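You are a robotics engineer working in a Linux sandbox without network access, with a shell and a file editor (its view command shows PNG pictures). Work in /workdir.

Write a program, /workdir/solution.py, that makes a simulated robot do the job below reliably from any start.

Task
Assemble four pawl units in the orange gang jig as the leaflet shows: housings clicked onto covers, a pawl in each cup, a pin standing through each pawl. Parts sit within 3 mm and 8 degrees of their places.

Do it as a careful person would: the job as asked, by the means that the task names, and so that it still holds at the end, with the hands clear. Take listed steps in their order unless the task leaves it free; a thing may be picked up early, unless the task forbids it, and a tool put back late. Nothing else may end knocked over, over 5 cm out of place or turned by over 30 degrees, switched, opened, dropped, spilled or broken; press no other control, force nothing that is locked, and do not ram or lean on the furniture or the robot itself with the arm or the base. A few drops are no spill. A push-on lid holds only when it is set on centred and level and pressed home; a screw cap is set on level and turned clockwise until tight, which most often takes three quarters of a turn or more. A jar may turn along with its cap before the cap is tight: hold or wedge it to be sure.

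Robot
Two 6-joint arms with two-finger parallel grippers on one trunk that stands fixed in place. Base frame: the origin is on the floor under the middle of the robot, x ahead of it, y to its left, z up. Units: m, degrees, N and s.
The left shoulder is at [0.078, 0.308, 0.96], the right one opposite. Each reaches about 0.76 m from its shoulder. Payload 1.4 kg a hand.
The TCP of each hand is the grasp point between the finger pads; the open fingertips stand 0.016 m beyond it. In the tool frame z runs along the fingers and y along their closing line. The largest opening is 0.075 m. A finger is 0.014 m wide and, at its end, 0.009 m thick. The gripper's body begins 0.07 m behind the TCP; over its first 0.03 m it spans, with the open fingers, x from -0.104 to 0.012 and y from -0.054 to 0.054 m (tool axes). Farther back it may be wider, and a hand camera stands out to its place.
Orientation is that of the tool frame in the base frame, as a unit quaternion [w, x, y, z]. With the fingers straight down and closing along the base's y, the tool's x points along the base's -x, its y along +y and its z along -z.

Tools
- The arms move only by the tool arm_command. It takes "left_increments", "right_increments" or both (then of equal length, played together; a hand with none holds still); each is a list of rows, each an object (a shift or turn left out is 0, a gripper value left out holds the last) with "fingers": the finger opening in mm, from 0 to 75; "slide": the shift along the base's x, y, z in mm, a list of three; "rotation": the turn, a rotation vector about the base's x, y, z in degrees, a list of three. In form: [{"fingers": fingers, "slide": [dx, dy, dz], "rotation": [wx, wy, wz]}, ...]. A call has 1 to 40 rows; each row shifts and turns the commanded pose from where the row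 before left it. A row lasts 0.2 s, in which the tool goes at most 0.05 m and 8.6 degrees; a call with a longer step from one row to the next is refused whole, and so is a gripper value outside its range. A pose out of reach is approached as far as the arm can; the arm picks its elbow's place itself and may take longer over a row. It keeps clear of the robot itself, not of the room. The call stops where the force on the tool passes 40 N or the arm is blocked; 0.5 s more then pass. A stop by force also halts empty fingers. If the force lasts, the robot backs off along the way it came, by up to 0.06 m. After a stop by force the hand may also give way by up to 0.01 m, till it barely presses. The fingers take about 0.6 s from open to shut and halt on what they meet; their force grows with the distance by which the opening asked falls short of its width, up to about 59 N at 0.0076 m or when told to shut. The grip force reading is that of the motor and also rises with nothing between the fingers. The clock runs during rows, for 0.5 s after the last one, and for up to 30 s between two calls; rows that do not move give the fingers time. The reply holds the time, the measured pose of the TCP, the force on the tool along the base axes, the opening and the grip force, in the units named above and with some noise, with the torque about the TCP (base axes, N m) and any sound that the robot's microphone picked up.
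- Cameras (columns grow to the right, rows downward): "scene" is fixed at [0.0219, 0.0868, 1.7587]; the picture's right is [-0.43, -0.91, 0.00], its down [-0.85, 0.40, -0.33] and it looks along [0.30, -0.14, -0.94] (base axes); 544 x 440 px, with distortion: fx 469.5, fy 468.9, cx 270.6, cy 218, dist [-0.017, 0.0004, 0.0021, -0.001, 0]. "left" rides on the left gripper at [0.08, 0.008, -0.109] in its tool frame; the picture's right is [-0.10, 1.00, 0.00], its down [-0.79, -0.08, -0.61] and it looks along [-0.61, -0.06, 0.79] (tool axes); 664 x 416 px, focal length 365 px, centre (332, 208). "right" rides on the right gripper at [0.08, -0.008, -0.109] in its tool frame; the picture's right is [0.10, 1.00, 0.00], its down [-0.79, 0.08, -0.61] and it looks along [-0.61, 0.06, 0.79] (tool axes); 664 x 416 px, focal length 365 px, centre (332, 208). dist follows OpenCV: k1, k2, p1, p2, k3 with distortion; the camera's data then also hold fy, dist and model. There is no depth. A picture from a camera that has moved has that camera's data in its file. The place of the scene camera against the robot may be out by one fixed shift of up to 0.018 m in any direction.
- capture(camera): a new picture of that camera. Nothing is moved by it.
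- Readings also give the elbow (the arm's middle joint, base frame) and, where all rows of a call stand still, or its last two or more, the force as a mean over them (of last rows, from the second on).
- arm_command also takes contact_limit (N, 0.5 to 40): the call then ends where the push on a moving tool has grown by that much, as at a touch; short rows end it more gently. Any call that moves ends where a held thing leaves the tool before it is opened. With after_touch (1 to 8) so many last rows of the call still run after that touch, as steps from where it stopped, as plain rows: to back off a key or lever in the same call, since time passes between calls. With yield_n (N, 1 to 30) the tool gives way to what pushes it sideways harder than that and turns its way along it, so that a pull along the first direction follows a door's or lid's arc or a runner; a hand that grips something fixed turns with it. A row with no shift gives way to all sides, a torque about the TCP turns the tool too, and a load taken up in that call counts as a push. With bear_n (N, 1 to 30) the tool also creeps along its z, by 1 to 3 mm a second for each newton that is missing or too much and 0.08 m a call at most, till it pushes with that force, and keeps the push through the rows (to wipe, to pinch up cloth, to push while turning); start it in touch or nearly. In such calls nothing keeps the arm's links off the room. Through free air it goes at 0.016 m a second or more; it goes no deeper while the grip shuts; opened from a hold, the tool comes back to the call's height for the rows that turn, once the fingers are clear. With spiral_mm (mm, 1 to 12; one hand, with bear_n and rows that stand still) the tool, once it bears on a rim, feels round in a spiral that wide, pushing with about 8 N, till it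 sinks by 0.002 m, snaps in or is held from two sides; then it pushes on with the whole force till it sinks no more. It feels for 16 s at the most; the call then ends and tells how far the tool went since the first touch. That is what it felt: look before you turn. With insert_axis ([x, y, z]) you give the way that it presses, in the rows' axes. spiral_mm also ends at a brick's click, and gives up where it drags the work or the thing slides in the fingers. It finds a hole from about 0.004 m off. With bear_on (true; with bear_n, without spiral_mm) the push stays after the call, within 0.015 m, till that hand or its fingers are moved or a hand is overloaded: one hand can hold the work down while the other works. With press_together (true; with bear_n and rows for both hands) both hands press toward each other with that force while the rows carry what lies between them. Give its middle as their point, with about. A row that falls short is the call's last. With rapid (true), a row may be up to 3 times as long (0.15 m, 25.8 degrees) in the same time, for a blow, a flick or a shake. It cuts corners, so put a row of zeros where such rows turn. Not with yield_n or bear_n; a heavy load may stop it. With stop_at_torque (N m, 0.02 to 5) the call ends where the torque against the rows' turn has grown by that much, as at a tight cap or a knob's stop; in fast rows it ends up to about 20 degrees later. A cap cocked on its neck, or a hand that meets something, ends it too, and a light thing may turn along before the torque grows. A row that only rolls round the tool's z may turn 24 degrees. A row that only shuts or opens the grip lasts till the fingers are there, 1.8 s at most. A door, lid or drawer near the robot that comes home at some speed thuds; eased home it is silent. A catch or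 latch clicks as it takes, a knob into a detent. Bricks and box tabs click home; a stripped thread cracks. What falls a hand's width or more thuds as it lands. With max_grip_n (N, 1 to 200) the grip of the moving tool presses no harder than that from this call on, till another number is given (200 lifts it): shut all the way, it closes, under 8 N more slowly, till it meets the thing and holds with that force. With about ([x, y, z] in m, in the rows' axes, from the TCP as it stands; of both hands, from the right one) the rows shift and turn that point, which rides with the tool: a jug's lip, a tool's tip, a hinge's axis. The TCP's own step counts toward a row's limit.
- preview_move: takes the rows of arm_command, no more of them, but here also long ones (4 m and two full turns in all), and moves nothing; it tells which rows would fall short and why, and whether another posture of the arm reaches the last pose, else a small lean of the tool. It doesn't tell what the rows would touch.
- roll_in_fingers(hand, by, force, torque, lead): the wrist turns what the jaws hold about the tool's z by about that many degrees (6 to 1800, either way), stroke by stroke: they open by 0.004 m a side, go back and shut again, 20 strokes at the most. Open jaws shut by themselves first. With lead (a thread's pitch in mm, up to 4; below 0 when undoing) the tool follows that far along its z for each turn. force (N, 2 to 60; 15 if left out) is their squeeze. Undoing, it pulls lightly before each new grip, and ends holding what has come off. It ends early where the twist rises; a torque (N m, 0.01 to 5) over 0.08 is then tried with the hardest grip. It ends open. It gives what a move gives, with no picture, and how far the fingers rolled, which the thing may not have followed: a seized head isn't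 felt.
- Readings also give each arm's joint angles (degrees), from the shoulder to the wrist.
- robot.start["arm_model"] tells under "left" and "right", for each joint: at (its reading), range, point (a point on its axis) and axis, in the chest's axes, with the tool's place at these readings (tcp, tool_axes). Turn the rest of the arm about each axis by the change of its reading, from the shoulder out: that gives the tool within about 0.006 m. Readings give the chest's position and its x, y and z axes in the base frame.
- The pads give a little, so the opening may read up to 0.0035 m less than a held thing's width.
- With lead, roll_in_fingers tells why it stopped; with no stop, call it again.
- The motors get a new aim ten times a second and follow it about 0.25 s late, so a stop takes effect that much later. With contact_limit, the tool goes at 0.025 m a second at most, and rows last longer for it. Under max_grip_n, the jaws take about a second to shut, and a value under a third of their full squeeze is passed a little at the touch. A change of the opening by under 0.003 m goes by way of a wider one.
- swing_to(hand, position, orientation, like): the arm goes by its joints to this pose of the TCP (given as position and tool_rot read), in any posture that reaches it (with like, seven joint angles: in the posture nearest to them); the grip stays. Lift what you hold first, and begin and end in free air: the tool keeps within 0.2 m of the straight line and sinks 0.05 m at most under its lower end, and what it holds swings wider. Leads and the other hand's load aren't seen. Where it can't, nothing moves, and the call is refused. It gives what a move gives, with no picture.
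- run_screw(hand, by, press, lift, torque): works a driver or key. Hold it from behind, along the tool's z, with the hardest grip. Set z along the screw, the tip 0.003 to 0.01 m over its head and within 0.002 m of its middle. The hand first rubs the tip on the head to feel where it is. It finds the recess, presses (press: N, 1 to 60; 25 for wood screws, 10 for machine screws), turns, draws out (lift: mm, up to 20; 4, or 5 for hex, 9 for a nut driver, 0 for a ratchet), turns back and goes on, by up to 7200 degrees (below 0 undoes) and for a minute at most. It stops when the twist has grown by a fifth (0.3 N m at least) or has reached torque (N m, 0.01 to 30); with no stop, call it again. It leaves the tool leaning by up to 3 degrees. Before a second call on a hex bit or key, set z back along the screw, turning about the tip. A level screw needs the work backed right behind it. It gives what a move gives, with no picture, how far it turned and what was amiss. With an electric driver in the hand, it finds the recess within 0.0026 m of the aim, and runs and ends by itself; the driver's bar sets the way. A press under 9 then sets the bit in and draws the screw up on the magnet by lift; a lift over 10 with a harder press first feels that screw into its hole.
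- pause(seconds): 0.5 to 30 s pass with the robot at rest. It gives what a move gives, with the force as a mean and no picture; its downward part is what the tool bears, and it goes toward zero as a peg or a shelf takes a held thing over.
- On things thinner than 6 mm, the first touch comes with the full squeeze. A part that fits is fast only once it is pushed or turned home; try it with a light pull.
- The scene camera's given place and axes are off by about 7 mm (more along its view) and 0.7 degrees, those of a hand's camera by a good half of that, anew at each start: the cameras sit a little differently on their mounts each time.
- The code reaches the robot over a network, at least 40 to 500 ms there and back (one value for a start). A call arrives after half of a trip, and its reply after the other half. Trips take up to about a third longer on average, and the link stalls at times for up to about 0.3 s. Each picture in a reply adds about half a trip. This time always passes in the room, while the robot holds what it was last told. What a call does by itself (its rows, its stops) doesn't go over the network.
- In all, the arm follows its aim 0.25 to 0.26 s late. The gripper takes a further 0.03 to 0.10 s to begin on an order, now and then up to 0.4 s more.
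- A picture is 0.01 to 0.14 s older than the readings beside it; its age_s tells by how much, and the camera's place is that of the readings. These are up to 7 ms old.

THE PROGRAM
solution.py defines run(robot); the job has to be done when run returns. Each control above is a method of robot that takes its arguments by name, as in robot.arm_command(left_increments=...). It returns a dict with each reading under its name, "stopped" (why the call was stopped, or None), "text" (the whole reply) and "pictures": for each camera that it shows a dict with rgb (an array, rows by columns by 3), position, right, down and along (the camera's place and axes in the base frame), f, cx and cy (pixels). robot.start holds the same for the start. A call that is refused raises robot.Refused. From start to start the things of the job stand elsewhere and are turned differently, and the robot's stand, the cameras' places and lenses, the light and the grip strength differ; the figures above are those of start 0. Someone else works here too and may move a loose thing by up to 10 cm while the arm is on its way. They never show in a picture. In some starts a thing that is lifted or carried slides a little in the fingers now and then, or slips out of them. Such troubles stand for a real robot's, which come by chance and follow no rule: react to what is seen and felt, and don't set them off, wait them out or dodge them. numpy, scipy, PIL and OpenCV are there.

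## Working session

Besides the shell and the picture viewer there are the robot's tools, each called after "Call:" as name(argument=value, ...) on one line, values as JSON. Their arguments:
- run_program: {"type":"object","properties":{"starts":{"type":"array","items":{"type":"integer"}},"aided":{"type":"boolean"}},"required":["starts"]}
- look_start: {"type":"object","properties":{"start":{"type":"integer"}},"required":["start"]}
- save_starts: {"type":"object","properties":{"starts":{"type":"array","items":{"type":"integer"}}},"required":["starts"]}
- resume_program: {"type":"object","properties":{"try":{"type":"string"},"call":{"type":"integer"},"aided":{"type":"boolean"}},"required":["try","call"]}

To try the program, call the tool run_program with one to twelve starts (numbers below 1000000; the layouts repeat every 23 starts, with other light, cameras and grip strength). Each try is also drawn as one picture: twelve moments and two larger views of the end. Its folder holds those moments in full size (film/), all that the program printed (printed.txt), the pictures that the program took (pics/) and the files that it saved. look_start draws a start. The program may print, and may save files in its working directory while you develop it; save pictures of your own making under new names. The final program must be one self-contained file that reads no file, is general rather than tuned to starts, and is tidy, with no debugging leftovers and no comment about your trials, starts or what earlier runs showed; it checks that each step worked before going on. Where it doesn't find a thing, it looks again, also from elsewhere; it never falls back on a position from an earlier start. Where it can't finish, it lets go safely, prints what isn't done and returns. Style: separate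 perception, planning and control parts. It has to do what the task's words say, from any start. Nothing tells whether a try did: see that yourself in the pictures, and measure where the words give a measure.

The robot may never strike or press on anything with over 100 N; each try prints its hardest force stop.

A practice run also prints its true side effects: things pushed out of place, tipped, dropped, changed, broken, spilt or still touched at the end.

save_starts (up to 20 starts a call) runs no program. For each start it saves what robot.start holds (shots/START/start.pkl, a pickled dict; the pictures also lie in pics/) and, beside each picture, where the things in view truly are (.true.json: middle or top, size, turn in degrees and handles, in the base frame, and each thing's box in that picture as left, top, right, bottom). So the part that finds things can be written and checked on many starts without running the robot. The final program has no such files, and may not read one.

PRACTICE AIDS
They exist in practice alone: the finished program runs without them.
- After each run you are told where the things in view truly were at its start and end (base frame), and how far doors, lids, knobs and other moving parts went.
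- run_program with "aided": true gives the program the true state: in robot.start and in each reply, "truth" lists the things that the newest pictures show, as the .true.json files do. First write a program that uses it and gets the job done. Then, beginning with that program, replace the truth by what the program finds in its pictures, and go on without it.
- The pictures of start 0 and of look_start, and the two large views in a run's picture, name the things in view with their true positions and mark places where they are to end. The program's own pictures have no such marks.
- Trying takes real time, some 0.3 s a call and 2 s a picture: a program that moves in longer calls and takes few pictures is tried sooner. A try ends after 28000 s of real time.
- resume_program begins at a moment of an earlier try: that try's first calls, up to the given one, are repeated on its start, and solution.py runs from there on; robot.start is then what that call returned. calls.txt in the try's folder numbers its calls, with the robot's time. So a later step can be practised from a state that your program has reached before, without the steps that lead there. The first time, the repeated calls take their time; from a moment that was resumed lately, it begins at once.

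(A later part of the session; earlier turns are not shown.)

```bash
cd /workdir && cat src/g_plan.py
```

```text
# ============================================================================
# Planning
# ============================================================================

FINGERTIP = 17.3
# The room that a finger takes up, as boxes (low corner, high corner) with y counted from its inner face.
FINGER_BOXES = (((-7, 0, 5.3), (7, 9, FINGERTIP)), ((-32.5, 0, -12.7), (8, 10.2, 5.3)), ((-74, 0, -60), (8, 26, -12.7)))
# The hand behind its fingers as rounded boxes (low corner, high corner, radius): palm, wrist, camera.
BULK = (((-104, -54, -100), (12, 54, -60), 3), ((-75, -25, -235), (-15, 25, -100), 30),
        ((20, -10, -122), (87, 10, -118), 26))
ROBOT_STAND = (190, 145)
DOWNWARD = np.diag([-1.0, 1, -1])
YAWS = turn(UP, np.arange(0, 360, 30) * DEG)
# Leans at which a part may be let go, and their costs. Up to 60 degrees a pawl falls onto its flat side.
LEANS = {0: 0, 12: 0.4, 24: 1.5, 34: 3, 44: 5, 52: 5, 59: 7, 100: 12, 115: 12, 180: 20}

Move = collections.namedtuple("Move", "side grasp goal direct")
Shove = collections.namedtuple("Shove", "side start end edge")


def hand_rotations(yaws, tilts):
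    """Tool axes with level pads; a positive tilt points the fingers away from the camera."""
    return turn(UP, np.multiply(yaws, DEG)) @ turn(LEFT, np.multiply(tilts, -DEG)) @ DOWNWARD


def box_distance(points, low, high):
    return np.linalg.norm(points - np.clip(points, low, high), axis=-1)


def finger_distance(points, width):
    """Distance of points in the tool's axes from the fingers."""
    folded = np.where(LEFT, np.abs(points) - width / 2, points)
    return np.min([box_distance(folded, low, high) for low, high in FINGER_BOXES], axis=0)


def hand_distance(points, width):
    boxes = [box_distance(points, low, high) - radius for low, high, radius in BULK]
    return np.min([finger_distance(points, width), *boxes], axis=0)


def hand_corners(width):
    """The hand's outermost points, each with a radius."""
    finger = np.vstack([grid(*zip(low, high), [0]) for low, high in FINGER_BOXES]) + (0, width / 2, 0, 0)
    table = np.vstack([finger, finger * (1, -1, 1, 1), *(grid(*zip(low, high), [r]) for low, high, r in BULK)])
    return table[:, :3], table[:, 3]


class Obstacles:
    """The bench, the wall on its right, the robot's own stand and the bodies that stand on the bench."""

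    def __init__(self, scene, ignore=()):
        self.bodies = [body for body in scene.standing() if body not in ignore]
        self.margins = [10 * (body.kind == "leaflet") for body in self.bodies]
        self.unseen_leaflet, self.wall = not scene.one("leaflet"), scene.bench()[0, 1] + 25

    def distance(self, points):
        """Distance of points from the nearest body or the stand."""
        nearest = np.linalg.norm(np.maximum(points[..., ::2] - ROBOT_STAND, 0), axis=-1)
        for body, margin in zip(self.bodies, self.margins):
            nearest = np.minimum(nearest, body.shape.distance(apply(inv(body.pose), points)) - margin)
        return nearest

    def clearance(self, tools, width, load=None):
        """How far the hand stays from everything at each pose, with the points of a load if given."""
        corners, radii = hand_corners(width)
        if load is not None:
            corners, radii = np.r_[corners, load], np.r_[radii, np.zeros(len(load))]
        corners = apply(tools, corners)
        distances = np.min([self.distance(corners), corners[..., 2], corners[..., 1] - self.wall], axis=0)
        if self.unseen_leaflet:
            distances = np.minimum(distances, np.maximum(550 - corners[..., 0], corners[..., 2] - 290))
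        nearest = (distances - radii).min(1)
        for body, margin in zip(self.bodies, self.margins):
            close = (body.shape.distance(apply(inv(body.pose), corners)) - radii).min(1) < 45
            if close.any():
                points = apply(inv(tools[close]) @ body.pose, body.shape.skin).astype(np.float32)
                nearest[close] = np.minimum(nearest[close], hand_distance(points, width).min(1) - margin)
        return nearest


def grasp_family(kind, width, line, yaws, tilts, depths, shifts, purchase):
    """Grasps that pinch a part along a line of contact.

    For each way of holding the hand and each depth of the fingertips beyond the line's middle, it
    keeps the sideways shift that covers the most of the line without touching the rest of the part.
    """
    line, skin = np.linspace(*line, 15), shape_of(kind).skin
    for yaw, tilt, depth in grid(yaws, tilts, depths):
        rotation = hand_rotations(yaw, tilt)
        poses = pose(line[7], rotation) @ pose(grid(shifts, [0], [depth - FINGERTIP]))
        points = apply(inv(poses), skin[np.linalg.norm(skin - line[7], axis=1) < width / 2 + 40])
        free = np.min([finger_distance(points, width + more).min(1) for more in (1.2, 6, 12)], axis=0) > 0.5
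        x, _, z = np.moveaxis(apply(inv(poses), line), -1, 0)
        inset = np.min([FINGERTIP - z, FINGER_BOXES[0][1][0] - np.abs(x)], axis=0)
        covered = free * ramp(inset, 0, 2).mean(1) * np.linalg.norm(line[-1] - line[0])
        best = np.argmax(covered - 0.01 * np.abs(shifts))
        if covered[best] > 0.35 * purchase:
            yield Grasp(poses[best], poses[best], width, line[7], 3 * max(0, 1 - covered[best] / purchase))


def corner_grasps(corner):
    """Grasps that pinch a corner of the pawl's plate flatwise, just clear of the hub."""
    for swing, shift, flip, roll in grid((-28, -14, 0, 14, 28), (-3.5, 0, 3.5), (1, -1), (0, 12, 24, 34)):
        outward = turn(UP, swing * DEG) @ unit(corner)
        purchase, sideways = corner @ outward - 4.8, np.cross(outward, UP)
        pinch = corner - purchase / 2 * outward + PAWL_PLATE / 2 * UP
        tool = pose((FINGERTIP - purchase / 2) * outward + shift * sideways,
                    np.c_[flip * sideways, flip * UP, -outward])
        yield Grasp(pose(pinch, turn(sideways, -roll * DEG)) @ tool, pose(pinch) @ tool, PAWL_PLATE, pinch,
                    2 * (4.8 - purchase) + abs(shift) / 4 + (roll / 28) ** 2)


def rim_grasps(corner, shifts):
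    """Grasps that take an overturned pawl across its plate, from a corner to the opposite edge."""
    middle, heading = 1.85 * unit(corner), angle_about(UP, LEFT, corner) / DEG
    return grasp_family("pawl", 15.4, (middle, middle + PAWL_PLATE * UP), (heading, heading + 180),
                        np.arange(132, 229, 8), (3, 4.5), shifts, 3)


@functools.cache
def grasps_of(kind):
    """All grasps of a kind of part, as one Grasp of arrays."""
    around, tilts, shifts = np.arange(0, 360, 15), np.arange(-32, 49, 8), np.arange(-8, 8.1, 1)
    if kind == "cover":
        rows = [*grasp_family(kind, 2 * BODY_RADIUS, ((0, 0, 12), (1, 0, 18)), (0, 180), tilts, (4, 6), shifts, 5.5),
                *(grasp._replace(cost=grasp.cost + 3) for grasp in grasp_family(
                    kind, 69.7, ((5.8, 0, 12), (5.8, 0, 17)), (90, 270), tilts, (5,), shifts, 4))]
    elif kind == "housing":
        rows = grasp_family(kind, 22.44, ((0, 0, 21), (0, 0, 34)), around, tilts, (3, 6), shifts, 11)
    elif kind == "pawl":
        rows = list(grasp_family(kind, 7.6, ((0, 0, 3.4), (0, 0, PAWL_HEIGHT)), around, np.arange(-56, 57, 8),
                                 (-0.3, 0.8, 1.8), shifts, 3.5))
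        for corner in np.array(PAWL_CORNERS):
            rows += [*corner_grasps(corner), *rim_grasps(corner, shifts)]
    else:
        rows = grasp_family(kind, 4.92, ((0, 0, PIN_LENGTH - 2), (0, 0, PIN_LENGTH)), around, (-8, 0, 8, 16),
                            (4.5,), shifts, 2)
    return Grasp(*map(np.array, zip(*rows)))


def approach_width(width):
    return min(75, width + (8 if width < 10 else 16))


def release_width(width):
    return min(75, width + (3.6 if width < 4 else 6 if width < 10 else 9))


def reach_costs(rig, tools):
    """What it costs to work at tool poses; infinite where the arm cannot, or cannot lift from there."""
    costs = np.full(tools.shape[:-2], np.inf)
    upright = (tools[..., 2, 2] < -0.6) & (rig.outward * tools[..., 1, 3] > -200)
    slack = np.minimum(*(rig.chain.slack(rig.rough_postures(raised(tools[upright], lift))) for lift in (0, 60)))
    lean = np.arccos(np.clip(-tools[upright][:, 2, 2], -1, 1)) / DEG
    costs[upright] = np.where(slack > 2.5, (lean / 28) ** 2 + (np.maximum(11 - slack, 0) / 5) ** 2, np.inf)
    return costs


def shun_costs(side, tools, shunned):
    """The cost of tool poses that are like earlier ones, given as (side, pose), from which nothing came."""
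    costs = np.zeros(len(tools))
    for other, tool in shunned:
        offsets = inv(tool) @ tools
        costs += 2.5 * (other == side) * (np.linalg.norm(offsets[:, :3, 3], axis=1) < 15) \
            * (np.linalg.norm(rotvec(offsets), axis=1) < 12 * DEG)
    return costs


class Router:
    """Finds the cheapest way to bring a part to one of some goals, at once or by way of a set-down."""

    SET_DOWN = 4.0

    def __init__(self, scene, part, start, goals, goal_costs, stages=(), shunned=()):
        self.rigs, self.obstacles = scene.rigs, Obstacles(scene, [part])
        self.grasps = grasps_of(part.kind)
        self.count, self.goal_costs = len(self.grasps.pose), np.reshape(goal_costs, (-1, 1))
        self.places = np.array([start, *goals, *stages])
        self.goals, self.stages = slice(1, 1 + len(goals)), slice(1 + len(goals), None)
        self.costs = np.full((len(self.places), len(SIDES) * self.count), np.inf)
        self.checked = np.zeros((len(self.places), self.count), bool)
        self.own = np.tile(self.grasps.cost, len(SIDES))
        tools = start @ self.grasps.pose
        self.costs[0] = np.hstack([reach_costs(self.rigs[side], tools) + shun_costs(side, tools, shunned)
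                                   for side in SIDES])
        self._estimate(self.goals)

    def _estimate(self, rows):
        tools = self.places[rows, None] @ self.grasps.settled
        self.costs[rows] = np.hstack([reach_costs(self.rigs[side], tools) for side in SIDES])

    def _check(self, place, ranking):
        """Adds the cost of tight clearance to the likeliest grasps at a place that are still unchecked."""
        ranking = np.where(self.checked[place], np.inf, ranking.reshape(len(SIDES), -1).min(0))
        batch = np.argsort(ranking)[:12]
        for width in set(self.grasps.width[batch]):
            chosen = batch[np.isfinite(ranking[batch]) & (self.grasps.width[batch] == width)]
            if len(chosen):
                tools = self.places[place] @ (self.grasps.settled if place else self.grasps.pose)[chosen]
                opened = approach_width(width) if place == 0 else release_width(width)
                room = np.min([self.obstacles.clearance(raised(tools, lift), opening) for lift, opening
                               in ((0, width), (0, opened), (8, opened), (22, opened))], axis=0)
                self.costs[place].reshape(len(SIDES), -1)[:, chosen] += \
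                    np.where(room > 0.3, 3 * np.exp(-np.maximum(room, 0) / 1.5), np.inf)
                self.checked[place, chosen] = True

    def _legs(self, staged):
        """The cheapest route by the present estimates: its cost, and its legs as (from, to, option)."""
        picking, placing = self.costs[0] + self.own, self.costs[self.goals] + self.goal_costs
        goal, option = np.unravel_index(np.argmin(picking + placing), placing.shape)
        best = picking[option] + placing[goal, option], [(0, 1 + goal, option)]
        if staged:
            there, onward = picking + self.costs[self.stages], self.costs[self.stages] + self.own + placing.min(0)
            distances = np.linalg.norm(self.places[self.stages, None, :3, 3] - self.places[:2, :3, 3], axis=2)
            totals = there.min(1) + np.minimum(onward.min(1), 50 + distances[:, 1] / 20) + distances.sum(1) / 400
            stage = np.argmin(totals)
            if totals[stage] + self.SET_DOWN < best[0]:
                place, option = self.stages.start + stage, onward[stage].argmin()
                legs = [(0, place, there[stage].argmin()), (place, 1 + placing[:, option].argmin(), option)]
                best = totals[stage] + self.SET_DOWN, legs[:1 + (onward[stage].min() < 50)]
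        return best

    def _search(self, staged):
        for _ in range(400):
            cost, legs = self._legs(staged)
            unchecked = [(place, start, end) for start, end, option in legs for place in (start, end)
                         if not self.checked[place, option % self.count]]
            if not np.isfinite(cost) or not unchecked:
                return cost, legs
            place, start, end = unchecked[0]
            self._check(place, self.costs[start] + self.costs[end] + self.own)
        return np.inf, []

    def first_move(self):
        """The route's first move, which is `direct` if it ends on a goal; None if there is no way."""
        cost, legs = self._search(False)
        if cost > self.SET_DOWN + 2 and len(self.places) > self.stages.start:
            self._estimate(self.stages)
            cost, legs = self._search(True)
        if not np.isfinite(cost):
            return None
        _, end, option = legs[0]
        side, grasp = divmod(option, self.count)
        return Move(SIDES[side], Grasp(*(field[grasp] for field in self.grasps)), self.places[end], end < self.goals.stop)


def free_spots(scene, part, count):
    """Bare places on the bench, spread evenly."""
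    (near, right), (_, left) = scene.bench()
    spots = grid(np.arange(near + 65, 620, 12), np.arange(right + 150, left - 150, 12), [9])
    room = Obstacles(scene, [part]).distance(spots) - part.shape.radius
    merit, chosen = np.where(room > 6, np.minimum(room, 45), 0), []
    while merit.any() and len(chosen) < count:
        chosen.append(spots[np.argmax(merit - spots[:, 0] / 30 - 1e3 * (merit == 0))] * (1, 1, 0))
        merit[np.linalg.norm(spots[:, :2] - chosen[-1][:2], axis=1) < 55] = 0
    return np.reshape(chosen, (-1, 3))


def resting_poses(part, spots, rotations):
    """The part turned in each way, with its middle over each spot and its lowest point on the table."""
    frames = pose(rotation=rotations)
    middles = apply(frames, part.shape.middle[None])[:, 0]
    middles[:, 2] = apply(frames, part.shape.corners)[..., 2].min(1)
    return pose(spots[:, None] - middles, rotations).reshape(-1, 4, 4)


def spare_places(scene, part):
    """Where a part can be left upright for a while: a pin in the rack, the others on the bare table."""
    if part.kind != "pin":
        return resting_poses(part, free_spots(scene, part, 14), YAWS)
    feet = apply(scene.one("rack").pose, grid([0], SLOTS, [RACK_FLOOR]))
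    feet = feet[Obstacles(scene, [part]).distance(feet + (PIN_LENGTH - 2) * UP) > 4]
    return pose(feet[:, None], YAWS).reshape(-1, 4, 4)


def leaning_places(scene, part, near, tops, most):
    """Poses and their costs in which a part can be let go over the bare table near a point.

    They lean by up to `most` degrees, such that one of the part's own directions `tops` comes toward upright.
    """
    spots = free_spots(scene, part, 14)
    spots = spots[np.argsort(np.linalg.norm(spots - near, axis=1) + spots[:, 0])[:4]]
    leans, drops = [lean for lean in LEANS if lean <= most], np.array([0, 2.5])
    rotations = YAWS[:, None, None] @ [turn(unit(np.cross(top, UP)), np.multiply(leans, DEG)) for top in tops]
    places = raised(resting_poses(part, spots, rotations.reshape(-1, 3, 3))[:, None], drops).reshape(-1, 4, 4)
    return places, np.resize(np.add.outer([LEANS[lean] for lean in leans], 1.5 * drops), len(places))


def plan_move(scene, part, goals, goal_costs, shunned):
    """The next move toward a goal. A tipped part, other than a pin, is first stood up on the bare table."""
    tilt = tilt_of(part.pose)
    if tilt < 12 or part.kind == "pin":
        return Router(scene, part, part.pose, goals, goal_costs, spare_places(scene, part), shunned).first_move()
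    tops = [part.pose[2, :3]] if tilt < 150 else [LEFT, -LEFT]
    places, costs = leaning_places(scene, part, part.middle, tops, tilt + 8 if part.small else 12)
    move = Router(scene, part, part.pose, places, costs, (), shunned).first_move()
    return move and move._replace(direct=False)


def plan_shove(scene, pawl, shunned, swerves=(-18, 0, 18), depth=3.2):
    """A stroke of the shut fingers that meets a pawl `depth` under its top; None if there is no room for one.

    With no swerve it runs toward the flat side, onto which it tips a lying pawl. The hand leans
    into the stroke, so that the hub can rise behind the fingers' leading edge.
    """
    corners, obstacles = apply(pawl.pose, pawl.shape.corners), Obstacles(scene, [pawl])
    top = corners[corners[:, 2] > corners[:, 2].max() - 1].mean(0)
    heading = np.arctan2(-pawl.pose[1, 2], -pawl.pose[0, 2]) / DEG
    options = []
    for swerve, lean, face in grid(swerves, (16, 22, 28), (90, 180, 270)):
        way, upright = turn(UP, (heading + swerve) * DEG) @ AHEAD, hand_rotations(heading + swerve + face, 0)
        edge = way @ upright * FINGER_BOXES[0][1] + FINGERTIP * UP
        stroke = top - depth * UP + np.outer(np.linspace(-9, 15, 5), way)
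        tools = pose(stroke, turn(np.cross(UP, way), lean * DEG) @ upright) @ pose(-edge)
        landing = (top + np.outer((7, 12, 17), way)) * (1, 1, 0) + (corners[:, 2].min() + 6) * UP
        if obstacles.distance(landing).min() > 4:
            for side, rig in scene.rigs.items():
                cost = reach_costs(rig, tools).max() + shun_costs(side, tools[:1], shunned)[0]
                options.append((cost + abs(swerve) / 20 + (28 - lean) / 5, side, tools, edge))
    for cost, side, tools, edge in sorted(options, key=lambda option: option[0]):
        if np.isfinite(cost) and obstacles.clearance(np.r_[tools, raised(tools[::4], 20)], 0).min() > 1:
            return Shove(side, tools[0], tools[-1], edge)
    return None


def tool_for(rig, place):
    """The tool pose at which the hand has its load at a place, or at each of many."""
    return place @ inv(rig.held.pose) @ rig.hand.pose


def load_pose(rig):
    return rig.camera() @ rig.held.pose


def foot_of(rig):
    """The origin of what the hand holds, in the tool's axes."""
    return (inv(rig.hand.pose) @ rig.held.pose)[:3, 3]


def stroke_after(place):
    """How the open fingers go sideways to lay a pawl flat that they have let go in a steep pose."""
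    return -16 * unit(place[:3, 2] * (1, 1, 0)) * (40 < tilt_of(place) < 80)


def plan_release(scene, rig, places, costs):
    """The number of the cheapest place at which the hand can leave its load as it lies; None if there is none."""
    tools, obstacles = tool_for(rig, places), Obstacles(scene)
    costs = costs + reach_costs(rig, tools)
    for index in np.argsort(costs)[:min(150, np.isfinite(costs).sum())]:
        way = pose([np.zeros(3), *(stroke_after(places[index]) + np.outer((0, 8, 22), UP))]) @ tools[index]
        if obstacles.clearance(way, release_width(rig.grasp.width - 0.8)).min() > 0:
            return index
    return None


def plan_set_down(scene, rig, wanted):
    """Where the hand can leave its load for a while: at the wanted place or else a spare one; None if nowhere."""
    def choices():
        if wanted is not None:
            yield wanted[None], 0
        here, places = rig.tool()[:3, 3], spare_places(scene, rig.held)
        yield places, np.linalg.norm(places[:, :3, 3] - here, axis=1) / 100
        yield leaning_places(scene, rig.held, here, [-tool_for(rig, np.eye(4))[:3, 2]], 180)

    for places, costs in choices():
        index = plan_release(scene, rig, places, costs)
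        if index is not None:
            return places[index]
    return None


def way_points(rig, tool):
    """Poses over a tool pose, some of them drawn back toward the arm's shoulder."""
    back = unit((rig.chain.points[0] - tool[:3, 3]) * (1, 1, 0))
    retreats, heights = grid((0, 40, 110), (90, 115, 150, 200)).T
    return rig.within_limits(pose(np.outer(retreats, back)) @ raised(tool, np.maximum(heights - tool[2, 3], 0)))


def plan_transit(scene, rig, goal):
    """Tool poses by way of which the hand gets to a goal, lifting as little as is safe; None if there are none."""
    obstacles, start = Obstacles(scene), rig.tool()
    load = apply(inv(rig.hand.pose) @ rig.held.pose, thinned(rig.held.shape.skin, 8)) if rig.held else None
    ends = obstacles.clearance(np.array([start, goal]), rig.width, load)

    def are_clear(tools):
        distances = np.linalg.norm(tools[:, None, :3, 3] - [start[:3, 3], goal[:3, 3]], axis=2)
        return obstacles.clearance(tools, rig.width, load) >= np.minimum(12, (ends - 1 + 0.15 * distances).min(1))

    @functools.cache
    def is_open(first, second):
        return are_clear(rig.rough_tools(np.linspace(postures[first], postures[second], 13))).all()

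    vias = np.array([*way_points(rig, start), *way_points(rig, goal), pose((330, 180 * rig.outward, 240), DOWNWARD)])
    vias = vias[rig.chain.slack(rig.rough_postures(vias)) > 1]
    tools = np.array([start, goal, *vias[are_clear(vias)]])
    postures, steps, low = rig.rough_postures(tools), tools[:, None, :3, 3] - tools[:, :3, 3], tools[:, 2, 3] < 82
    lengths = 30 + np.linalg.norm(steps, axis=2) + 50 * np.linalg.norm(postures[:, None] - postures, axis=2)
    lengths[(low[:, None] | low) & (np.linalg.norm(steps[..., :2], axis=2) > 42)] = np.inf
    while rig.chain.slack(postures[1]) > 1:
        previous, route = dijkstra(lengths, indices=0, return_predecessors=True)[1], [1]
        if previous[1] < 0:
            break
        while route[0]:
            route.insert(0, previous[route[0]])
        blocked = next((leg for leg in zip(route, route[1:]) if not is_open(*leg)), None)
        if blocked is None:
            return tools[route[1:]]
        lengths[blocked] = np.inf
    return None


def parking_pose(scene, rig):
    """A high pose on the arm's own side."""
    return pose((270, np.clip(450 * rig.outward, *(scene.bench()[:, 1] + (125, -100))), 240), DOWNWARD)


def plan_view(scene, rig, target, distance, yaw=0, tilt=0, avoid=()):
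    """The cost and the tool pose of a view of a point, as near as may be to a wanted yaw and tilt.

    The point shows just above the fingertips. Directions near those in `avoid` cost more.
    """
    options = grid(np.arange(-150, 151, 15), np.arange(-30, 41, 10), distance * np.array([1, 1.15, 1.35, 1.7]))
    rotations = hand_rotations(options[:, 0], options[:, 1])
    camera = inv(rig.hand.pose)
    sight = rotations @ camera[:3, :3] @ unit((0, -0.29, 1))
    tools = pose(target - options[:, 2:] * sight - rotations @ camera[:3, 3], rotations)
    slack = rig.chain.slack(rig.rough_postures(tools))
    costs = ((options[:, 0] - yaw) / 40) ** 2 + ((options[:, 1] - tilt) / 20) ** 2 \
        + 6 * (options[:, 2] / distance - 1) + (np.maximum(10 - slack, 0) / 5) ** 2
    for direction in avoid:
        costs += 6 * ramp(sight @ direction, np.cos(28 * DEG), 1)
    costs[slack < 3] = np.inf
    obstacles = Obstacles(scene)
    for batch in np.array_split(np.argsort(costs)[:np.isfinite(costs).sum()], 30):
        if len(batch):
            rays = target - np.linspace(25, 120, 20)[:, None] * sight[batch, None]
            room = np.min([obstacles.clearance(tools[batch], width) for width in (rig.width, 40, 75)], axis=0)
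            good = (room > 14) & (obstacles.distance(rays).min(1) > 4)
            if good.any():
                return costs[batch[good][0]], tools[batch[good][0]]
    return np.inf, None
```

```bash
cd /workdir && cat src/h_arm.py src/i_job.py
```

```text
# ============================================================================
# Control
# ============================================================================

class Trouble(Exception):
    """A step did not work out; the job goes on from what is seen next."""


class Lag:
    """How far the joints rest behind their command.

    Its terms are an offset of the commanded pose as it is reckoned here, each joint's friction, and
    the friction's growth with load. The robot scatters each call's command anew.
    """

    SCATTER = spread(0.55, 0.13)

    def __init__(self, chain):
        self.chain = chain
        self.terms = np.r_[np.zeros(6), 0.16, 0.18, 0.22, 0.22, 0.25, 0.2, 0, 0.024, np.zeros(4)] * DEG
        self.cov = np.diag(np.repeat([0, 0.06 * DEG, 0.008 * DEG], 6) ** 2)
        self.doubt(0.2, 0.05)

    def doubt(self, shift, angle):
        self.cov[:6, :6] += spread(shift, angle)

    def causes(self, joints, directions):
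        return np.c_[np.linalg.inv(self.chain.jacobian(joints)), np.diag(directions),
                     np.diag(directions * np.abs(self.chain.loads(joints)))]

    def predict(self, joints, directions):
        """The lag of joints that have moved in the given directions; with none, the middle of their friction."""
        return self.causes(joints, directions) @ self.terms

    def learn(self, joints, steps, lags):
        """Takes in the lags of the joints that have clearly moved."""
        moved = np.abs(steps) > 0.5 * DEG
        causes = self.causes(joints, np.sign(steps))[moved]
        noise = causes[:, :6] @ self.SCATTER @ causes[:, :6].T + (0.08 * DEG) ** 2 * np.eye(len(causes))
        gain = self.cov @ causes.T @ np.linalg.inv(causes @ self.cov @ causes.T + noise)
        self.terms += gain @ np.clip(lags[moved] - causes @ self.terms, -DEG, DEG)
        self.cov -= gain @ causes @ self.cov
        self.doubt(0.03, 0.01)


class Arm:
    """Moves one hand to true poses, making up for the soft joints."""

    SHOULDER, WRIST = 1, [3, 4]

    def __init__(self, robot, scene, side):
        self.robot, self.scene, self.side, self.rig = robot, scene, side, scene.rigs[side]
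        self.aim = self.sent = tool_pose(robot.start, side)
        self.lag, self.parked, self.snaps, self.gripped = Lag(self.rig.chain), False, 0, 0.0

    def command(self, rows, **options):
        try:
            reply = self.robot.arm_command(**{self.side + "_increments": rows}, **options)
        except self.robot.Refused as refusal:
            self.aim = self.sent
            raise Trouble("a move was refused: %s" % refusal) from refusal
        self.sent = self.aim
        self.rig.read(reply)
        self.snaps += "snap" in reply["text"]
        if reply["stopped"] or "out of reach" in reply["text"]:
            self.aim = self.sent = tool_pose(reply, self.side)
            self.lag.doubt(3, 0.5)
            raise Trouble("the arm was stopped: %s" % (reply["stopped"] or "out of reach"))
        return reply

    def lost_hold(self):
        return self.rig.width < max(self.gripped - 2.5, 0.9)

    def look(self):
        return self.scene.observe(self.side, self.robot.capture(camera=self.side)["pictures"][self.side])

    def aim_for(self, joints, directions):
        return self.rig.chain.forward(joints + self.lag.predict(joints, directions))

    def nudge(self, steps, rows=(), **options):
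        """Moves some joints a little, and leaves the others in the middle of their friction."""
        self.command(self.rows_to(self.aim_for(self.rig.joints + steps, np.sign(steps))) + list(rows), **options)

    def fingers(self, width, **options):
        self.nudge(np.zeros(6), [{"fingers": float(width)}], **options)

    def path(self, end, straight, pace):
        """Postures from here to `end` that start and stop gently, at most `pace` millimetres apart."""
        chain, start = self.rig.chain, self.rig.joints
        first, last = chain.forward(start), chain.forward(end)
        for count in itertools.count(3):
            shares = np.sin(np.linspace(0, np.pi / 2, count + 1))[:, None] ** 2
            postures = start + shares * (end - start)
            if straight:
                turns = Rotation.from_rotvec(shares * rotvec(inv(first) @ last)).as_matrix()
                line = chain.inverse(pose(first[:3, 3] + shares * (last - first)[:3, 3], first[:3, :3] @ turns))
                postures += np.nan_to_num(line - line[0] - shares * (line[-1] - line[0]))
            tools = chain.forward(postures)
            steps = inv(tools[:-1]) @ tools[1:]
            if np.linalg.norm(steps[:, :3, 3], axis=1).max() < pace \
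                    and np.linalg.norm(rotvec(steps), axis=1).max() < min(7.2, pace / 3) * DEG:
                return postures[1:]

    def move(self, tool, straight=True, pace=15, touching=False):
        """Goes to a pose. A move that may end `touching` something tells nothing of the joints' lag."""
        chain, start, end = self.rig.chain, self.rig.joints, self.rig.posture(tool)
        if not chain.slack(end) > 0.5:
            raise Trouble("a pose is out of reach")
        directions = np.sign(end - start) * (np.abs(end - start) > 0.04 * DEG)
        rows = [row for posture in self.path(end, straight, pace)
                for row in self.rows_to(self.aim_for(posture, directions))]
        commanded, self.parked = end + self.lag.predict(end, directions), False
        for first in range(0, len(rows), 39):
            reply = self.command(rows[first:first + 39] + [{}])
        if not touching:
            self.lag.learn(end, end - start, commanded - self.rig.joints)
        return reply

    def rows_to(self, aim):
        """Rows that take the commanded pose to a new one, in the robot's own smallest steps."""
        slide, rotation = (aim - self.aim)[:3, 3], rotvec(aim @ inv(self.aim)) / DEG
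        count = int(max(np.linalg.norm(slide) / 49, np.linalg.norm(rotation) / 8.5)) + 1
        slide, rotation = np.round(slide / count, 1), np.round(rotation / count, 2)
        self.aim = pose(self.aim[:3, 3] + count * slide, rot(count * rotation * DEG) @ self.aim[:3, :3])
        return [{"slide": slide.tolist(), "rotation": rotation.tolist()} for _ in range(count)]

    def shift(self, offset, rows=1):
        """Shifts the commanded pose as it stands, so that each joint keeps its lag."""
        self.command([row for _ in range(rows) for row in self.rows_to(pose(offset / rows) @ self.aim)])

    def levers(self, point):
        """How far a point of the tool shifts with each joint."""
        return self.rig.chain.jacobian(self.rig.links(self.rig.joints), point)[:3]

    def centre(self, target, point, across):
        """Turns the wrist till the shoulder alone would swing a point of the tool within `across` of a target."""
        tries = 0
        for _ in range(12):
            levers, miss = self.levers(point), target - apply(self.rig.tool(), point)
            wrist = np.linalg.solve(levers[:, [self.SHOULDER, *self.WRIST]], miss)[1:]
            offs = np.abs(wrist) * np.linalg.norm(levers[:, self.WRIST], axis=0)
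            if np.linalg.norm(offs) < across or tries > 5:
                break
            steps, before = np.zeros(6), self.rig.joints
            steps[self.WRIST] = (offs > 0.6 * across) * (0.7 * wrist + 0.05 * DEG * tries * np.sign(wrist))
            self.nudge(steps)
            tries = 0 if (self.rig.joints - before) @ unit(steps) > 0.06 * DEG else tries + 1

    def swing(self, level, point, along):
        """Moves the shoulder alone till a point of the tool is within `along` of a level.

        Returns whether it got there; where something holds it up, it stays in light touch with that.
        """
        lead = 0.0
        for _ in range(14):
            miss = level - apply(self.rig.tool(), point)[2]
            if abs(miss) < along or lead > 3.5:
                break
            self.nudge(np.eye(6)[self.SHOULDER] * (0.6 * miss + lead * np.sign(miss)) / self.levers(point)[2, self.SHOULDER])
            left = level - apply(self.rig.tool(), point)[2]
            lead = 0.0 if abs(left - miss) > 0.7 else lead + 0.25 + lead / 2
        return lead <= 3.5

    def creep(self, tool, point, across, along):
        """Brings a point of the tool to within `across` and `along` the vertical of where a pose has it.

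        Each joint's friction makes a short move by all of them stray, so wrist and shoulder take
        turns. Returns whether nothing held the hand up.
        """
        target = apply(tool, point)
        for _ in range(10):
            height = apply(self.rig.tool(), point)[2] - target[2]
            if abs(height) < along:
                break
            drop = height / np.ceil(abs(height) / 3.5)
            self.centre(target + (height - drop / 2) * UP, point, max(across, 0.8))
            if not self.swing(target[2] + height - drop, point, along if drop == height else 1.5):
                return False
        self.centre(np.r_[target[:2], apply(self.rig.tool(), point)[2]], point, across)
        return True

    def travel(self, tool, fingers=None):
        """Goes to a pose over and around whatever is in the way."""
        tools = plan_transit(self.scene, self.rig, tool)
        if tools is None:
            raise Trouble("no clear way was found")
        for waypoint in tools:
            far = np.linalg.norm((waypoint - self.rig.tool())[:2, 3]) > 10 or apart(waypoint, self.rig.tool())[1] > 5
            self.move(waypoint, not far, 42 if far else 25)
        if fingers is not None and abs(fingers - self.rig.width) > 1:
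            self.fingers(fingers)

    def park(self):
        if not self.parked:
            self.travel(parking_pose(self.scene, self.rig))
            self.parked = True


class Lookout:
    """Takes the cameras to where they are needed, and finds things."""

    # The hand's yaw and tilt for a series of pictures from different directions.
    ANGLES = ((0, -10), (50, 10), (-50, 10), (0, 25), (85, -5), (-85, -5), (25, 0))

    def __init__(self, robot):
        self.scene = Scene(robot.start)
        self.arms = {side: Arm(robot, self.scene, side) for side in SIDES}
        self.leads, self.rounds = collections.defaultdict(list), 0

    def use(self, side):
        """An arm, once the other one is out of its way."""
        for other in self.arms.values():
            if other.side != side:
                other.park()
        return self.arms[side]

    def view(self, target, distance, **wishes):
        """A picture of a point, by whichever arm can take it best; None if neither can."""
        plans = {side: plan_view(self.scene, rig, target, distance, **wishes) for side, rig in self.scene.rigs.items()}
        side = min(plans, key=lambda side: plans[side][0] + 3 * self.arms[side].parked
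                   - self.scene.rigs[side].outward * target[1] / 100)
        return self.view_from(side, plans[side][1])

    def view_from(self, side, tool):
        if tool is None:
            return None
        arm = self.use(side)
        if plan_transit(self.scene, arm.rig, tool) is None:
            return None
        arm.travel(tool, fingers=75)
        return arm.look()

    def close_views(self, target, distance, count, first=0):
        """Pictures of a point from several directions."""
        views = []
        for yaw, tilt in np.roll(self.ANGLES, -first, 0)[:count]:
            seen_along = [unit(target - view.pose[:3, 3]) for view in views]
            views += filter(None, [self.view(target, distance, yaw=yaw, tilt=tilt, avoid=seen_along)])
        return views

    def lacks(self, *kinds):
        return any(len(self.scene.all(kind)) < (len(STATIONS) if kind in PARTS else 1) for kind in kinds)

    def sweep(self, places, distance, yaw=0, kinds=None):
        """Looks at places (x, y to the arm's own side) with each arm; given kinds, only while one is lacking."""
        for side, rig in self.scene.rigs.items():
            for x, y in places:
                if kinds is None or self.lacks(*kinds):
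                    target = np.array([x, rig.outward * y, 0])
                    view = self.view_from(side, plan_view(self.scene, rig, target, distance, rig.outward * yaw)[1])
                    if view:
                        discover(self.scene, view)

    def survey(self):
        """Finds the fixtures, covers and housings, and notes where the small parts should be."""
        scene = self.scene
        for arm in self.arms.values():
            discover(scene, arm.look())
        self.sweep(((340, 380), (340, 60), (480, 120), (500, 380), (660, 330), (660, 60)), 340)
        if not scene.one("leaflet"):
            discover_leaflet(scene, scene.views)
        self.search_bench("jig", "strip", "rack", "cover", "housing")
        if self.lacks("jig", "strip", "rack"):
            raise Trouble("the jig, the pawls' strip or the pins' rack was not found")
        self.leads["pawl"] = [apply(scene.one("strip").pose, (-5, y, 10)) for y in (-40, 40)]
        for y in SLOTS:
            scene.put_on(Body("pin", None), scene.one("rack"), flat_pose(0, y, RACK_FLOOR), spread(0.3, (1.5, 1.5, 0)))

    def search_bench(self, *kinds):
        for yaw in (-40, 40):
            self.sweep(grid((300, 450, 600, 740), (0, 220, 440)), 280, yaw + 15 * (self.rounds % 3), kinds)

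    def search_around(self, kind, place):
        if kind == "pawl":
            discover_pawls(self.scene, self.close_views(place, 185, 3, self.rounds), place, 110)
        elif kind == "pin":
            discover_pins(self.scene, self.close_views(place, 185, 2, self.rounds))
        else:
            for yaw, tilt in np.roll(self.ANGLES, -self.rounds, 0)[:3]:
                view = self.lacks(kind) and self.view(place * (1, 1, 0), 300, yaw=yaw, tilt=tilt)
                if view:
                    discover(self.scene, view)

    def search(self, kind, widely):
        """Looks for the unknown parts of a kind where they were last seen or should be, or else all over."""
        leads, self.leads[kind] = self.leads[kind], []
        for place in leads:
            if self.lacks(kind):
                self.search_around(kind, place)
        if not (widely and self.lacks(kind)):
            return
        self.rounds += 1
        if kind == "pawl":
            strip, jig = self.scene.one("strip"), self.scene.one("jig")
            places = [*grid(range(290, 720, 140), range(-420, 600, 140), [10]), jig.pose[:3, 3] + 26 * UP]
            places.sort(key=lambda place: np.linalg.norm(place - [strip.middle, *leads][-1]))
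            for place in [*leads, *apply(strip.pose, grid([0], SLOTS, [10])), *places]:
                if self.lacks(kind):
                    self.search_around(kind, place)
        elif kind == "pin":
            for place in apply(self.scene.one("rack").pose, grid([0], SLOTS, [20])):
                if self.lacks(kind):
                    self.search_around(kind, place)
        else:
            self.search_bench(kind)

    def lose(self, part):
        """Forgets a part, and notes where to look for it."""
        self.leads[part.kind].append(part.middle if part.middle[2] < 70 else part.middle * (1, 1, 0) + 10 * UP)
        self.scene.forget(part)

    def check_doubts(self):
        """Has a good look at each loose part that the latest pictures did not show where it was."""
        for part in [part for part in self.scene.standing() if part.loose and part.misses > 1]:
            views = self.close_views(part.middle, 185 if part.small else 260, 2)
            if views and not any(view.scores.get(part, (0, 0))[0] > part.least_share + 0.1 for view in views):
                self.lose(part)
            part.misses = 0
```

```bash
cd /workdir && cat src/j_hands.py src/k_job.py
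```

```text
class Handler:
    """Picks parts up and sets them down, steering by the hand's camera."""

    HOVER = {"cover": 45, "housing": 45, "pawl": 32, "pin": 32}
    GRIP = {"cover": 25, "housing": 30, "pawl": 25, "pin": 45}
    # Where a part is aimed on each try, in millimetres along and across the pads.
    SEARCH = ((0, 0), (0, 0), (0.9, 0), (-0.9, 0), (0, 0.7), (0, -0.7), (1.7, 0), (-1.7, 0), (0, 0))

    def __init__(self, lookout):
        self.lookout, self.scene = lookout, lookout.scene

    def watch(self, arm, touched=(), force=0.3):
        """Takes a picture, allowing that the load and the bodies that it may have touched have moved."""
        if arm.rig.held:
            if arm.lost_hold():
                raise Trouble("the %s has left the fingers" % arm.rig.held.kind)
            self.scene.stir(arm.rig, force * np.array([0.3, 0.1, 0.3]), force * np.array([0.5, 1.5, 0.5]))
        for body in touched:
            self.scene.belief.loosen(body, force ** 2 * spread(0.6, (1.2, 1.2, 4 if body.small else 2)))
        return arm.look()

    def steer(self, arm, wanted, point, across, along, touched=()):
        """Brings a point of the tool to where `wanted`, the tool's pose by the newest picture, has it."""
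        for _ in range(4):
            miss = apply(arm.rig.tool(), point) - apply(wanted(), point)
            if np.linalg.norm(miss[:2]) < across and abs(miss[2]) < along:
                return
            free = arm.creep(wanted(), point, 0.8 * across, 0.8 * along)
            self.watch(arm, touched)
            if not free:
                return

    def confirm(self, arm, part):
        """Takes a picture, which must show a part where it is thought to be."""
        share, length = arm.look().scores.get(part, (0, 0))
        if share < part.least_share and length > 30:
            self.lookout.lose(part)
            raise Trouble("a %s is not where it was" % part.kind)

    def grip(self, part, move, suits=lambda rig: True):
        """Closes the hand on a part, and does so again while the grip is shallow or isn't one that `suits`."""
        arm = self.lookout.use(move.side)
        rig, opening = arm.rig, approach_width(move.grasp.width)

        def grasp(lift=0):
            return raised(part.pose @ move.grasp.pose, lift)

        arm.travel(grasp(self.HOVER[part.kind]), opening)
        self.confirm(arm, part)
        for last_try in (False, False, True):
            arm.move(grasp(12 if part.small else 18), pace=7)
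            self.confirm(arm, part)
            arm.move(grasp(3 if part.small else 1.5), pace=7)
            arm.look()
            self.steer(arm, grasp, FINGERTIP * UP, *((1.3, 1.0) if part.small else (1.8, 1.6)))
            arm.fingers(0, max_grip_n=self.GRIP[part.kind])
            rig.unsettle(0.3)
            if rig.width > 1 and abs(rig.width - move.grasp.width + 1) < (2.2 if part.small else 3.5):
                self.scene.grab(rig, part, move.grasp)
                arm.gripped = rig.width
                self.watch(arm)
                shortfall = -(inv(move.grasp.settled) @ tool_for(rig, np.eye(4)))[2, 3]
                if last_try or shortfall < (2 if part.small else 3.5) and suits(rig):
                    return arm
                self.scene.let_go(rig, 0.5, 2)
            self.scene.belief.loosen(part, spread(0.7, 2))
            arm.fingers(opening)
        raise Trouble("the fingers did not get hold of a %s" % part.kind)

    def lift(self, arm, height):
        arm.move(arm.rig.within_limits(raised(arm.rig.tool(), height)), pace=8)

    def pick(self, part, move, suits):
        arm = self.grip(part, move, suits)
        self.lift(arm, self.HOVER[part.kind])
        self.watch(arm)
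        return arm

    def line_up(self, arm, place, across, touched):
        """Brings the load to the pose that `place` gives by the newest picture."""
        rig = arm.rig
        if apart(tool_for(rig, place()), rig.tool())[0] > 30:
            arm.travel(tool_for(rig, raised(place(), 22)))
            self.watch(arm, touched)
        arm.move(tool_for(rig, raised(place(), 1)), pace=7)
        self.watch(arm, touched)
        self.steer(arm, lambda: tool_for(rig, place()), foot_of(rig), across, 2, touched)

    def sink(self, arm, place, across, touched):
        """Lowers the load to a pose, or till it touches, and looks."""
        rig = arm.rig
        if rig.held.small:
            arm.creep(tool_for(rig, place), foot_of(rig), across, 0.7)
        else:
            arm.move(tool_for(rig, raised(place, -1.5)), pace=4, touching=True)
        rig.unsettle(0.5)
        self.watch(arm, touched, 1)

    def aims(self, arm, tries):
        """Small shifts of a pose, one for each try."""
        for offset in self.SEARCH[:tries]:
            yield pose(arm.rig.tool()[:3, :2] @ offset * (1, 1, 0) * (1 if arm.rig.held.small else 1.5))

    def lower(self, arm, place, entry, across, play, touched=(), tries=6):
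        """Lines the load up at the height `entry` over its place, and brings it down to within `play` of that."""
        for shift in self.aims(arm, tries):
            self.line_up(arm, lambda: shift @ raised(place(), entry), across, touched)
            self.sink(arm, shift @ place(), across, touched)
            height = (load_pose(arm.rig) - place())[2, 3]
            if height < play and tilt_of(inv(place()) @ load_pose(arm.rig)) < 8:
                return True
            self.lift(arm, max(entry - height, 0) + 6)
            self.watch(arm, touched, 1)
        return False

    def thread(self, arm, place, pawl, housing):
        """Leads a pin through a pawl's bore, and with the pawl on into the hole in the cup's floor."""
        rig, mouth, touched = arm.rig, SEATS["pawl"] + PAWL_HEIGHT - SEATS["pin"], (pawl, housing)

        def bore(height):
            return pose(0.75 * (apply(pawl.pose, PAWL_HEIGHT * UP) - place()[:3, 3]) * (1, 1, 0) + height * UP) @ place()

        def foot():
            return (inv(place()) @ load_pose(rig))[:3, 3]

        def entered():
            return foot()[2] < mouth - 3 and np.hypot(*foot()[:2]) < 5

        for shift in self.aims(arm, len(self.SEARCH)):
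            if not entered():
                self.line_up(arm, lambda: shift @ bore(mouth + 4), 0.8, touched)
                self.sink(arm, shift @ bore(mouth - 5.5), 0.8, touched)
            if entered():
                self.steer(arm, lambda: tool_for(rig, shift @ raised(place(), mouth - 6)), foot_of(rig), 0.7, 2.2,
                           touched)
                self.sink(arm, shift @ raised(place(), -0.8), 0.7, touched)
                if foot()[2] < 2.5:
                    return True
            self.lift(arm, 4.5)
            self.watch(arm, touched, 1)
        return False

    def press(self, arm):
        """Bears down on the load, and harder as long as it hasn't snapped home."""
        rest, snaps = arm.aim, arm.snaps
        for needed, depth in ((True, 13), (True, 13), (False, 12), (False, 10)):
            if needed or arm.snaps == snaps:
                arm.shift(-depth * UP, 6)
        arm.shift((rest - arm.aim)[:3, 3], 4)

    def release(self, arm, stroke=np.zeros(3)):
        """Opens the hand, and draws it up and away, after a stroke if one is given."""
        rig, part = arm.rig, arm.rig.held
        self.scene.let_go(rig, 1, 3)
        arm.fingers(release_width(rig.grasp.width) + 2 * (part.kind == "pin"))
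        rig.unsettle(0.3)
        if stroke.any():
            arm.move(pose(stroke - 1.5 * UP) @ rig.tool(), pace=3, touching=True)
        self.lift(arm, self.HOVER[part.kind])

    def shove(self, pawl, stroke):
        arm, planned = self.lookout.use(stroke.side), pawl.middle

        def at(tool, lift=0):
            return pose(pawl.middle - planned + lift * UP) @ tool

        arm.travel(at(stroke.start, 30), 0)
        self.confirm(arm, pawl)
        arm.move(at(stroke.start, 3), pace=7)
        arm.look()
        self.steer(arm, lambda: at(stroke.start), stroke.edge, 2, 0.9)
        self.lookout.lose(pawl)
        arm.shift((stroke.end - stroke.start)[:3, 3], 8)
        self.lift(arm, 30)


class Job:
    """Builds the units in the leaflet's order: all covers, all housings, all pawls, all pins."""

    # How high over its seat a part is lined up, how exactly, and how near to the seat it must then come down.
    ENTRIES = {"cover": (24, 1.4, 2.5), "housing": (17, 1.2, 4), "pawl": (9.5, 0.7, 1.8)}
    # How far a part may end from its seat: sideways and in height (mm), in tilt and in yaw (degrees).
    TOLERANCES = {"cover": (2.6, 1.8, 4, 6.5), "housing": (2.6, 1.5, 4, 6.5), "pawl": (2.7, 1.6, 7, 5),
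                  "pin": (2.7, 2.6, 9, 360)}

    def __init__(self, robot):
        self.lookout = Lookout(robot)
        self.scene, self.handler = self.lookout.scene, Handler(self.lookout)
        self.units, self.shunned, self.troubles = [{} for _ in STATIONS], [], []

    def seat(self, kind, station):
        jig = self.scene.one("jig").pose
        if kind in ("cover", "housing"):
            return jig @ flat_pose(*STATIONS[station], SEATS[kind])
        housing = self.units[station]["housing"].pose
        return housing @ flat_pose(*CUP, SEATS[kind], yaw_of(inv(housing) @ jig) / 2)

    def faults(self, part, station):
        """Which of a part's tolerances it is out of at a station."""
        offset = inv(self.seat(part.kind, station)) @ part.pose
        errors = np.hypot(*offset[:2, 3]), offset[2, 3], tilt_of(offset), yaw_of(offset)
        return np.abs(errors) > self.TOLERANCES[part.kind]

    def open_stations(self, kind):
        """The stations that are ready for a part of this kind."""
        return [station for station, unit in enumerate(self.units) if set(unit) == set(PARTS[:PARTS.index(kind)])]

    def crooked_stations(self):
        """The stations whose pawl sits well, but is turned wrongly."""
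        return [station for station, unit in enumerate(self.units)
                if "pawl" in unit and self.faults(unit["pawl"], station)[3]]

    def loose(self, kind):
        return [part for part in self.scene.all(kind) if part.loose]

    def goals(self, part):
        """The ways to leave a part at a free station: (station, pose from the seat), pose and cost of each."""
        ways = [(np.eye(4), 0)]
        if part.kind == "pawl":
            ways = [(pose(drop * UP), (drop / 2.5) ** 2) for drop in (1, 1.8, 2.6, 3.4, 4.2)]
        elif part.kind == "pin":
            ways = [(flat_pose(0, 0, 0, yaw), 0) for yaw in range(0, 360, 15)]
        others = [other for other in self.loose(part.kind) if other is not part]
        rows = [((station, way), self.seat(part.kind, station) @ way, cost)
                for station in self.open_stations(part.kind) for way, cost in ways
                if all(apart(other.pose, self.seat(part.kind, station))[0] > 30 for other in others)]
        return [np.array([row[k] for row in rows], object if k == 0 else float) for k in range(3)]

    def fetch(self, kind):
        """Takes up a loose part and returns the arm and the planned move, or else shoves a pawl."""
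        jig = self.scene.one("jig")
        parts = sorted(self.loose(kind), key=lambda part: (part.middle[2] < 30, tilt_of(part.pose) > 12,
                                                           np.linalg.norm(part.middle - jig.middle)))
        for part in parts:
            _, places, costs = self.goals(part)
            move = len(places) and plan_move(self.scene, part, places, costs, self.shunned)
            if move:
                self.shunned.append((move.side, part.pose @ move.grasp.pose))
                return self.handler.pick(part, move, lambda rig: not move.direct or plan_release(
                    self.scene, rig, places, costs) is not None), move
        if kind == "pawl" and any(self.shove(part, swerves=range(0, 360, 30), depth=5.5) for part in parts):
            return None
        raise Trouble("no %s can be picked up" % kind)

    def shove(self, pawl, **how):
        stroke = plan_shove(self.scene, pawl, self.shunned, **how)
        if stroke:
            self.shunned.append((stroke.side, stroke.start))
            self.handler.shove(pawl, stroke)
        return bool(stroke)

    def set_down(self, arm, wanted=None):
        """Leaves the load at a place on the way, or at any spare place."""
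        part, place = arm.rig.held, plan_set_down(self.scene, arm.rig, wanted)
        if place is None:
            raise Trouble("there is no place to leave the %s" % part.kind)
        self.handler.lower(arm, lambda: place, *((13, 0.8, 3) if part.kind == "pin" else (6, 2.5, 4)), tries=3)
        self.handler.release(arm, stroke_after(place))
        if part.kind == "pawl":
            self.lookout.lose(part)
        else:
            arm.look()

    def insert(self, arm, station, way):
        """Brings the load into its seat; returns whether it got there."""
        kind, unit, snaps = arm.rig.held.kind, self.units[station], arm.snaps

        def place():
            return self.seat(kind, station) @ way

        if kind == "pin":
            return self.handler.thread(arm, place, unit["pawl"], unit["housing"])
        entry, across, play = self.ENTRIES[kind]
        for _ in range(3):
            if not self.handler.lower(arm, place, entry - way[2, 3], across, play, list(unit.values())[-1:]):
                return False
            if kind == "housing":
                self.handler.press(arm)
            if kind != "housing" or arm.snaps > snaps:
                return True
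            self.handler.lift(arm, entry)
            self.handler.watch(arm, unit.values(), 1)
        return False

    def deliver(self, arm, move):
        part = arm.rig.held
        labels, places, costs = self.goals(part)
        index = plan_release(self.scene, arm.rig, places, costs) if move.direct else None
        if index is None:
            return self.set_down(arm, None if move.direct else move.goal)
        station, way = labels[index]
        if not self.insert(arm, station, way):
            raise Trouble("a %s did not go into its place" % part.kind)
        self.handler.release(arm)
        self.accept(self.examine(part, station, arm), station)

    def examine(self, part, station, arm):
        """Finds a part anew at the station where an arm has just left it, in pictures from several sides."""
        kind, frame, unit = part.kind, part.pose, self.units[station]
        self.scene.forget(part)
        unit.pop(kind, None)
        views = [self.handler.watch(arm, [body for body in unit.values() if not body.buried], 1)]
        seat = self.seat(kind, station)
        for group in dropped_poses(kind, frame, seat):
            if part.small:
                count = 1 if kind == "pawl" and len(views) == 1 else 2
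                views += self.lookout.close_views(seat[:3, 3] + 12 * UP, 165, count, len(views))
            noise = spread(0.7, (2, 2, 6)) if part.small else spread(1.5, 3)
            found = self.scene.adopt(views, [(kind, guess, noise) for guess in group],
                                     *((0.68, 40) if kind == "pin" else (0.55, 60)))
            if found:
                return found
        self.lookout.leads[kind].append(seat[:3, 3])
        raise Trouble("the %s is not seen where it was left" % kind)

    def accept(self, part, station):
        """Counts a part as fitted if it sits well; a pawl may still have to be turned."""
        if self.faults(part, station)[:3 if part.small else 4].any():
            raise Trouble("a %s does not sit well" % part.kind)
        self.units[station][part.kind], part.loose = part, False
        if part.kind == "housing":
            self.units[station]["cover"].buried = True

    def twist(self, station):
        """Turns a pawl right in its cup."""
        def righted(frame):
            return frame @ flat_pose(0, 0, 0, -yaw_of(inv(self.seat("pawl", station)) @ frame))

        pawl = self.units[station]["pawl"]
        start = raised(pawl.pose, 1)
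        move = Router(self.scene, pawl, start, [righted(start)], 0, (), self.shunned).first_move()
        if not move:
            raise Trouble("a pawl cannot be turned in its cup")
        self.shunned.append((move.side, start @ move.grasp.pose))
        arm = self.handler.grip(pawl, move)
        try:
            arm.move(tool_for(arm.rig, righted(load_pose(arm.rig))), touching=True)
        finally:
            self.handler.release(arm)
        self.accept(self.examine(pawl, station, arm), station)

    def recover(self):
        """Frees both hands: a part that has slipped out is given up for lost, one that is still held is set down."""
        for arm in self.lookout.arms.values():
            rig, part = arm.rig, arm.rig.held
            if part:
                arm.command([{}] * 4)
            if part and arm.lost_hold():
                self.scene.let_go(rig, 1, 3)
                self.lookout.lose(part)
            if not rig.held and rig.tool()[2, 3] < 100:
                arm.fingers(min(75, rig.width + 6))
            if rig.tool()[2, 3] < 100:
                self.handler.lift(arm, 40)
            if rig.held:
                self.handler.watch(arm, force=2)
                self.set_down(arm)

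    def advance(self, kind):
        """Takes one step toward a part of this kind at each station; returns whether there was one to take."""
        crooked = self.crooked_stations()
        if any(rig.held for rig in self.scene.rigs.values()):
            self.recover()
        elif crooked:
            self.twist(crooked[0])
        elif self.open_stations(kind):
            self.lookout.check_doubts()
            for other in PARTS[:max(2, PARTS.index(kind) + 1)]:
                self.lookout.search(other, widely=other == kind and not self.loose(kind))
            fetched = self.fetch(kind)
            if fetched:
                self.deliver(*fetched)
        else:
            return False
        return True

    def repeat(self, step, tries):
        """Repeats a step for as long as it returns true or runs into trouble, but so many times at most."""
        for _ in range(tries):
            try:
                if not step():
                    return
            except Trouble as trouble:
                if str(trouble) not in self.troubles[-2:]:
                    print("Trouble: %s." % trouble)
                self.troubles.append(str(trouble))
                if step != self.recover:
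                    self.repeat(self.recover, 3)

    def report(self):
        for station, unit in enumerate(self.units):
            missing = [kind for kind in PARTS if kind not in unit]
            if missing:
                print("Not done: station %d lacks its %s." % (station + 1, ", ".join(missing)))
        for station in self.crooked_stations():
            print("Not done: the pawl at station %d is turned wrongly." % (station + 1))

    def run(self):
        self.repeat(self.lookout.survey, 3)
        if not self.lookout.lacks("jig", "strip", "rack"):
            for kind in PARTS:
                self.repeat(functools.partial(self.advance, kind), 24)
        self.repeat(self.recover, 3)
        for arm in self.lookout.arms.values():
            self.repeat(arm.park, 3)
        self.report()


def run(robot):
    Job(robot).run()
```

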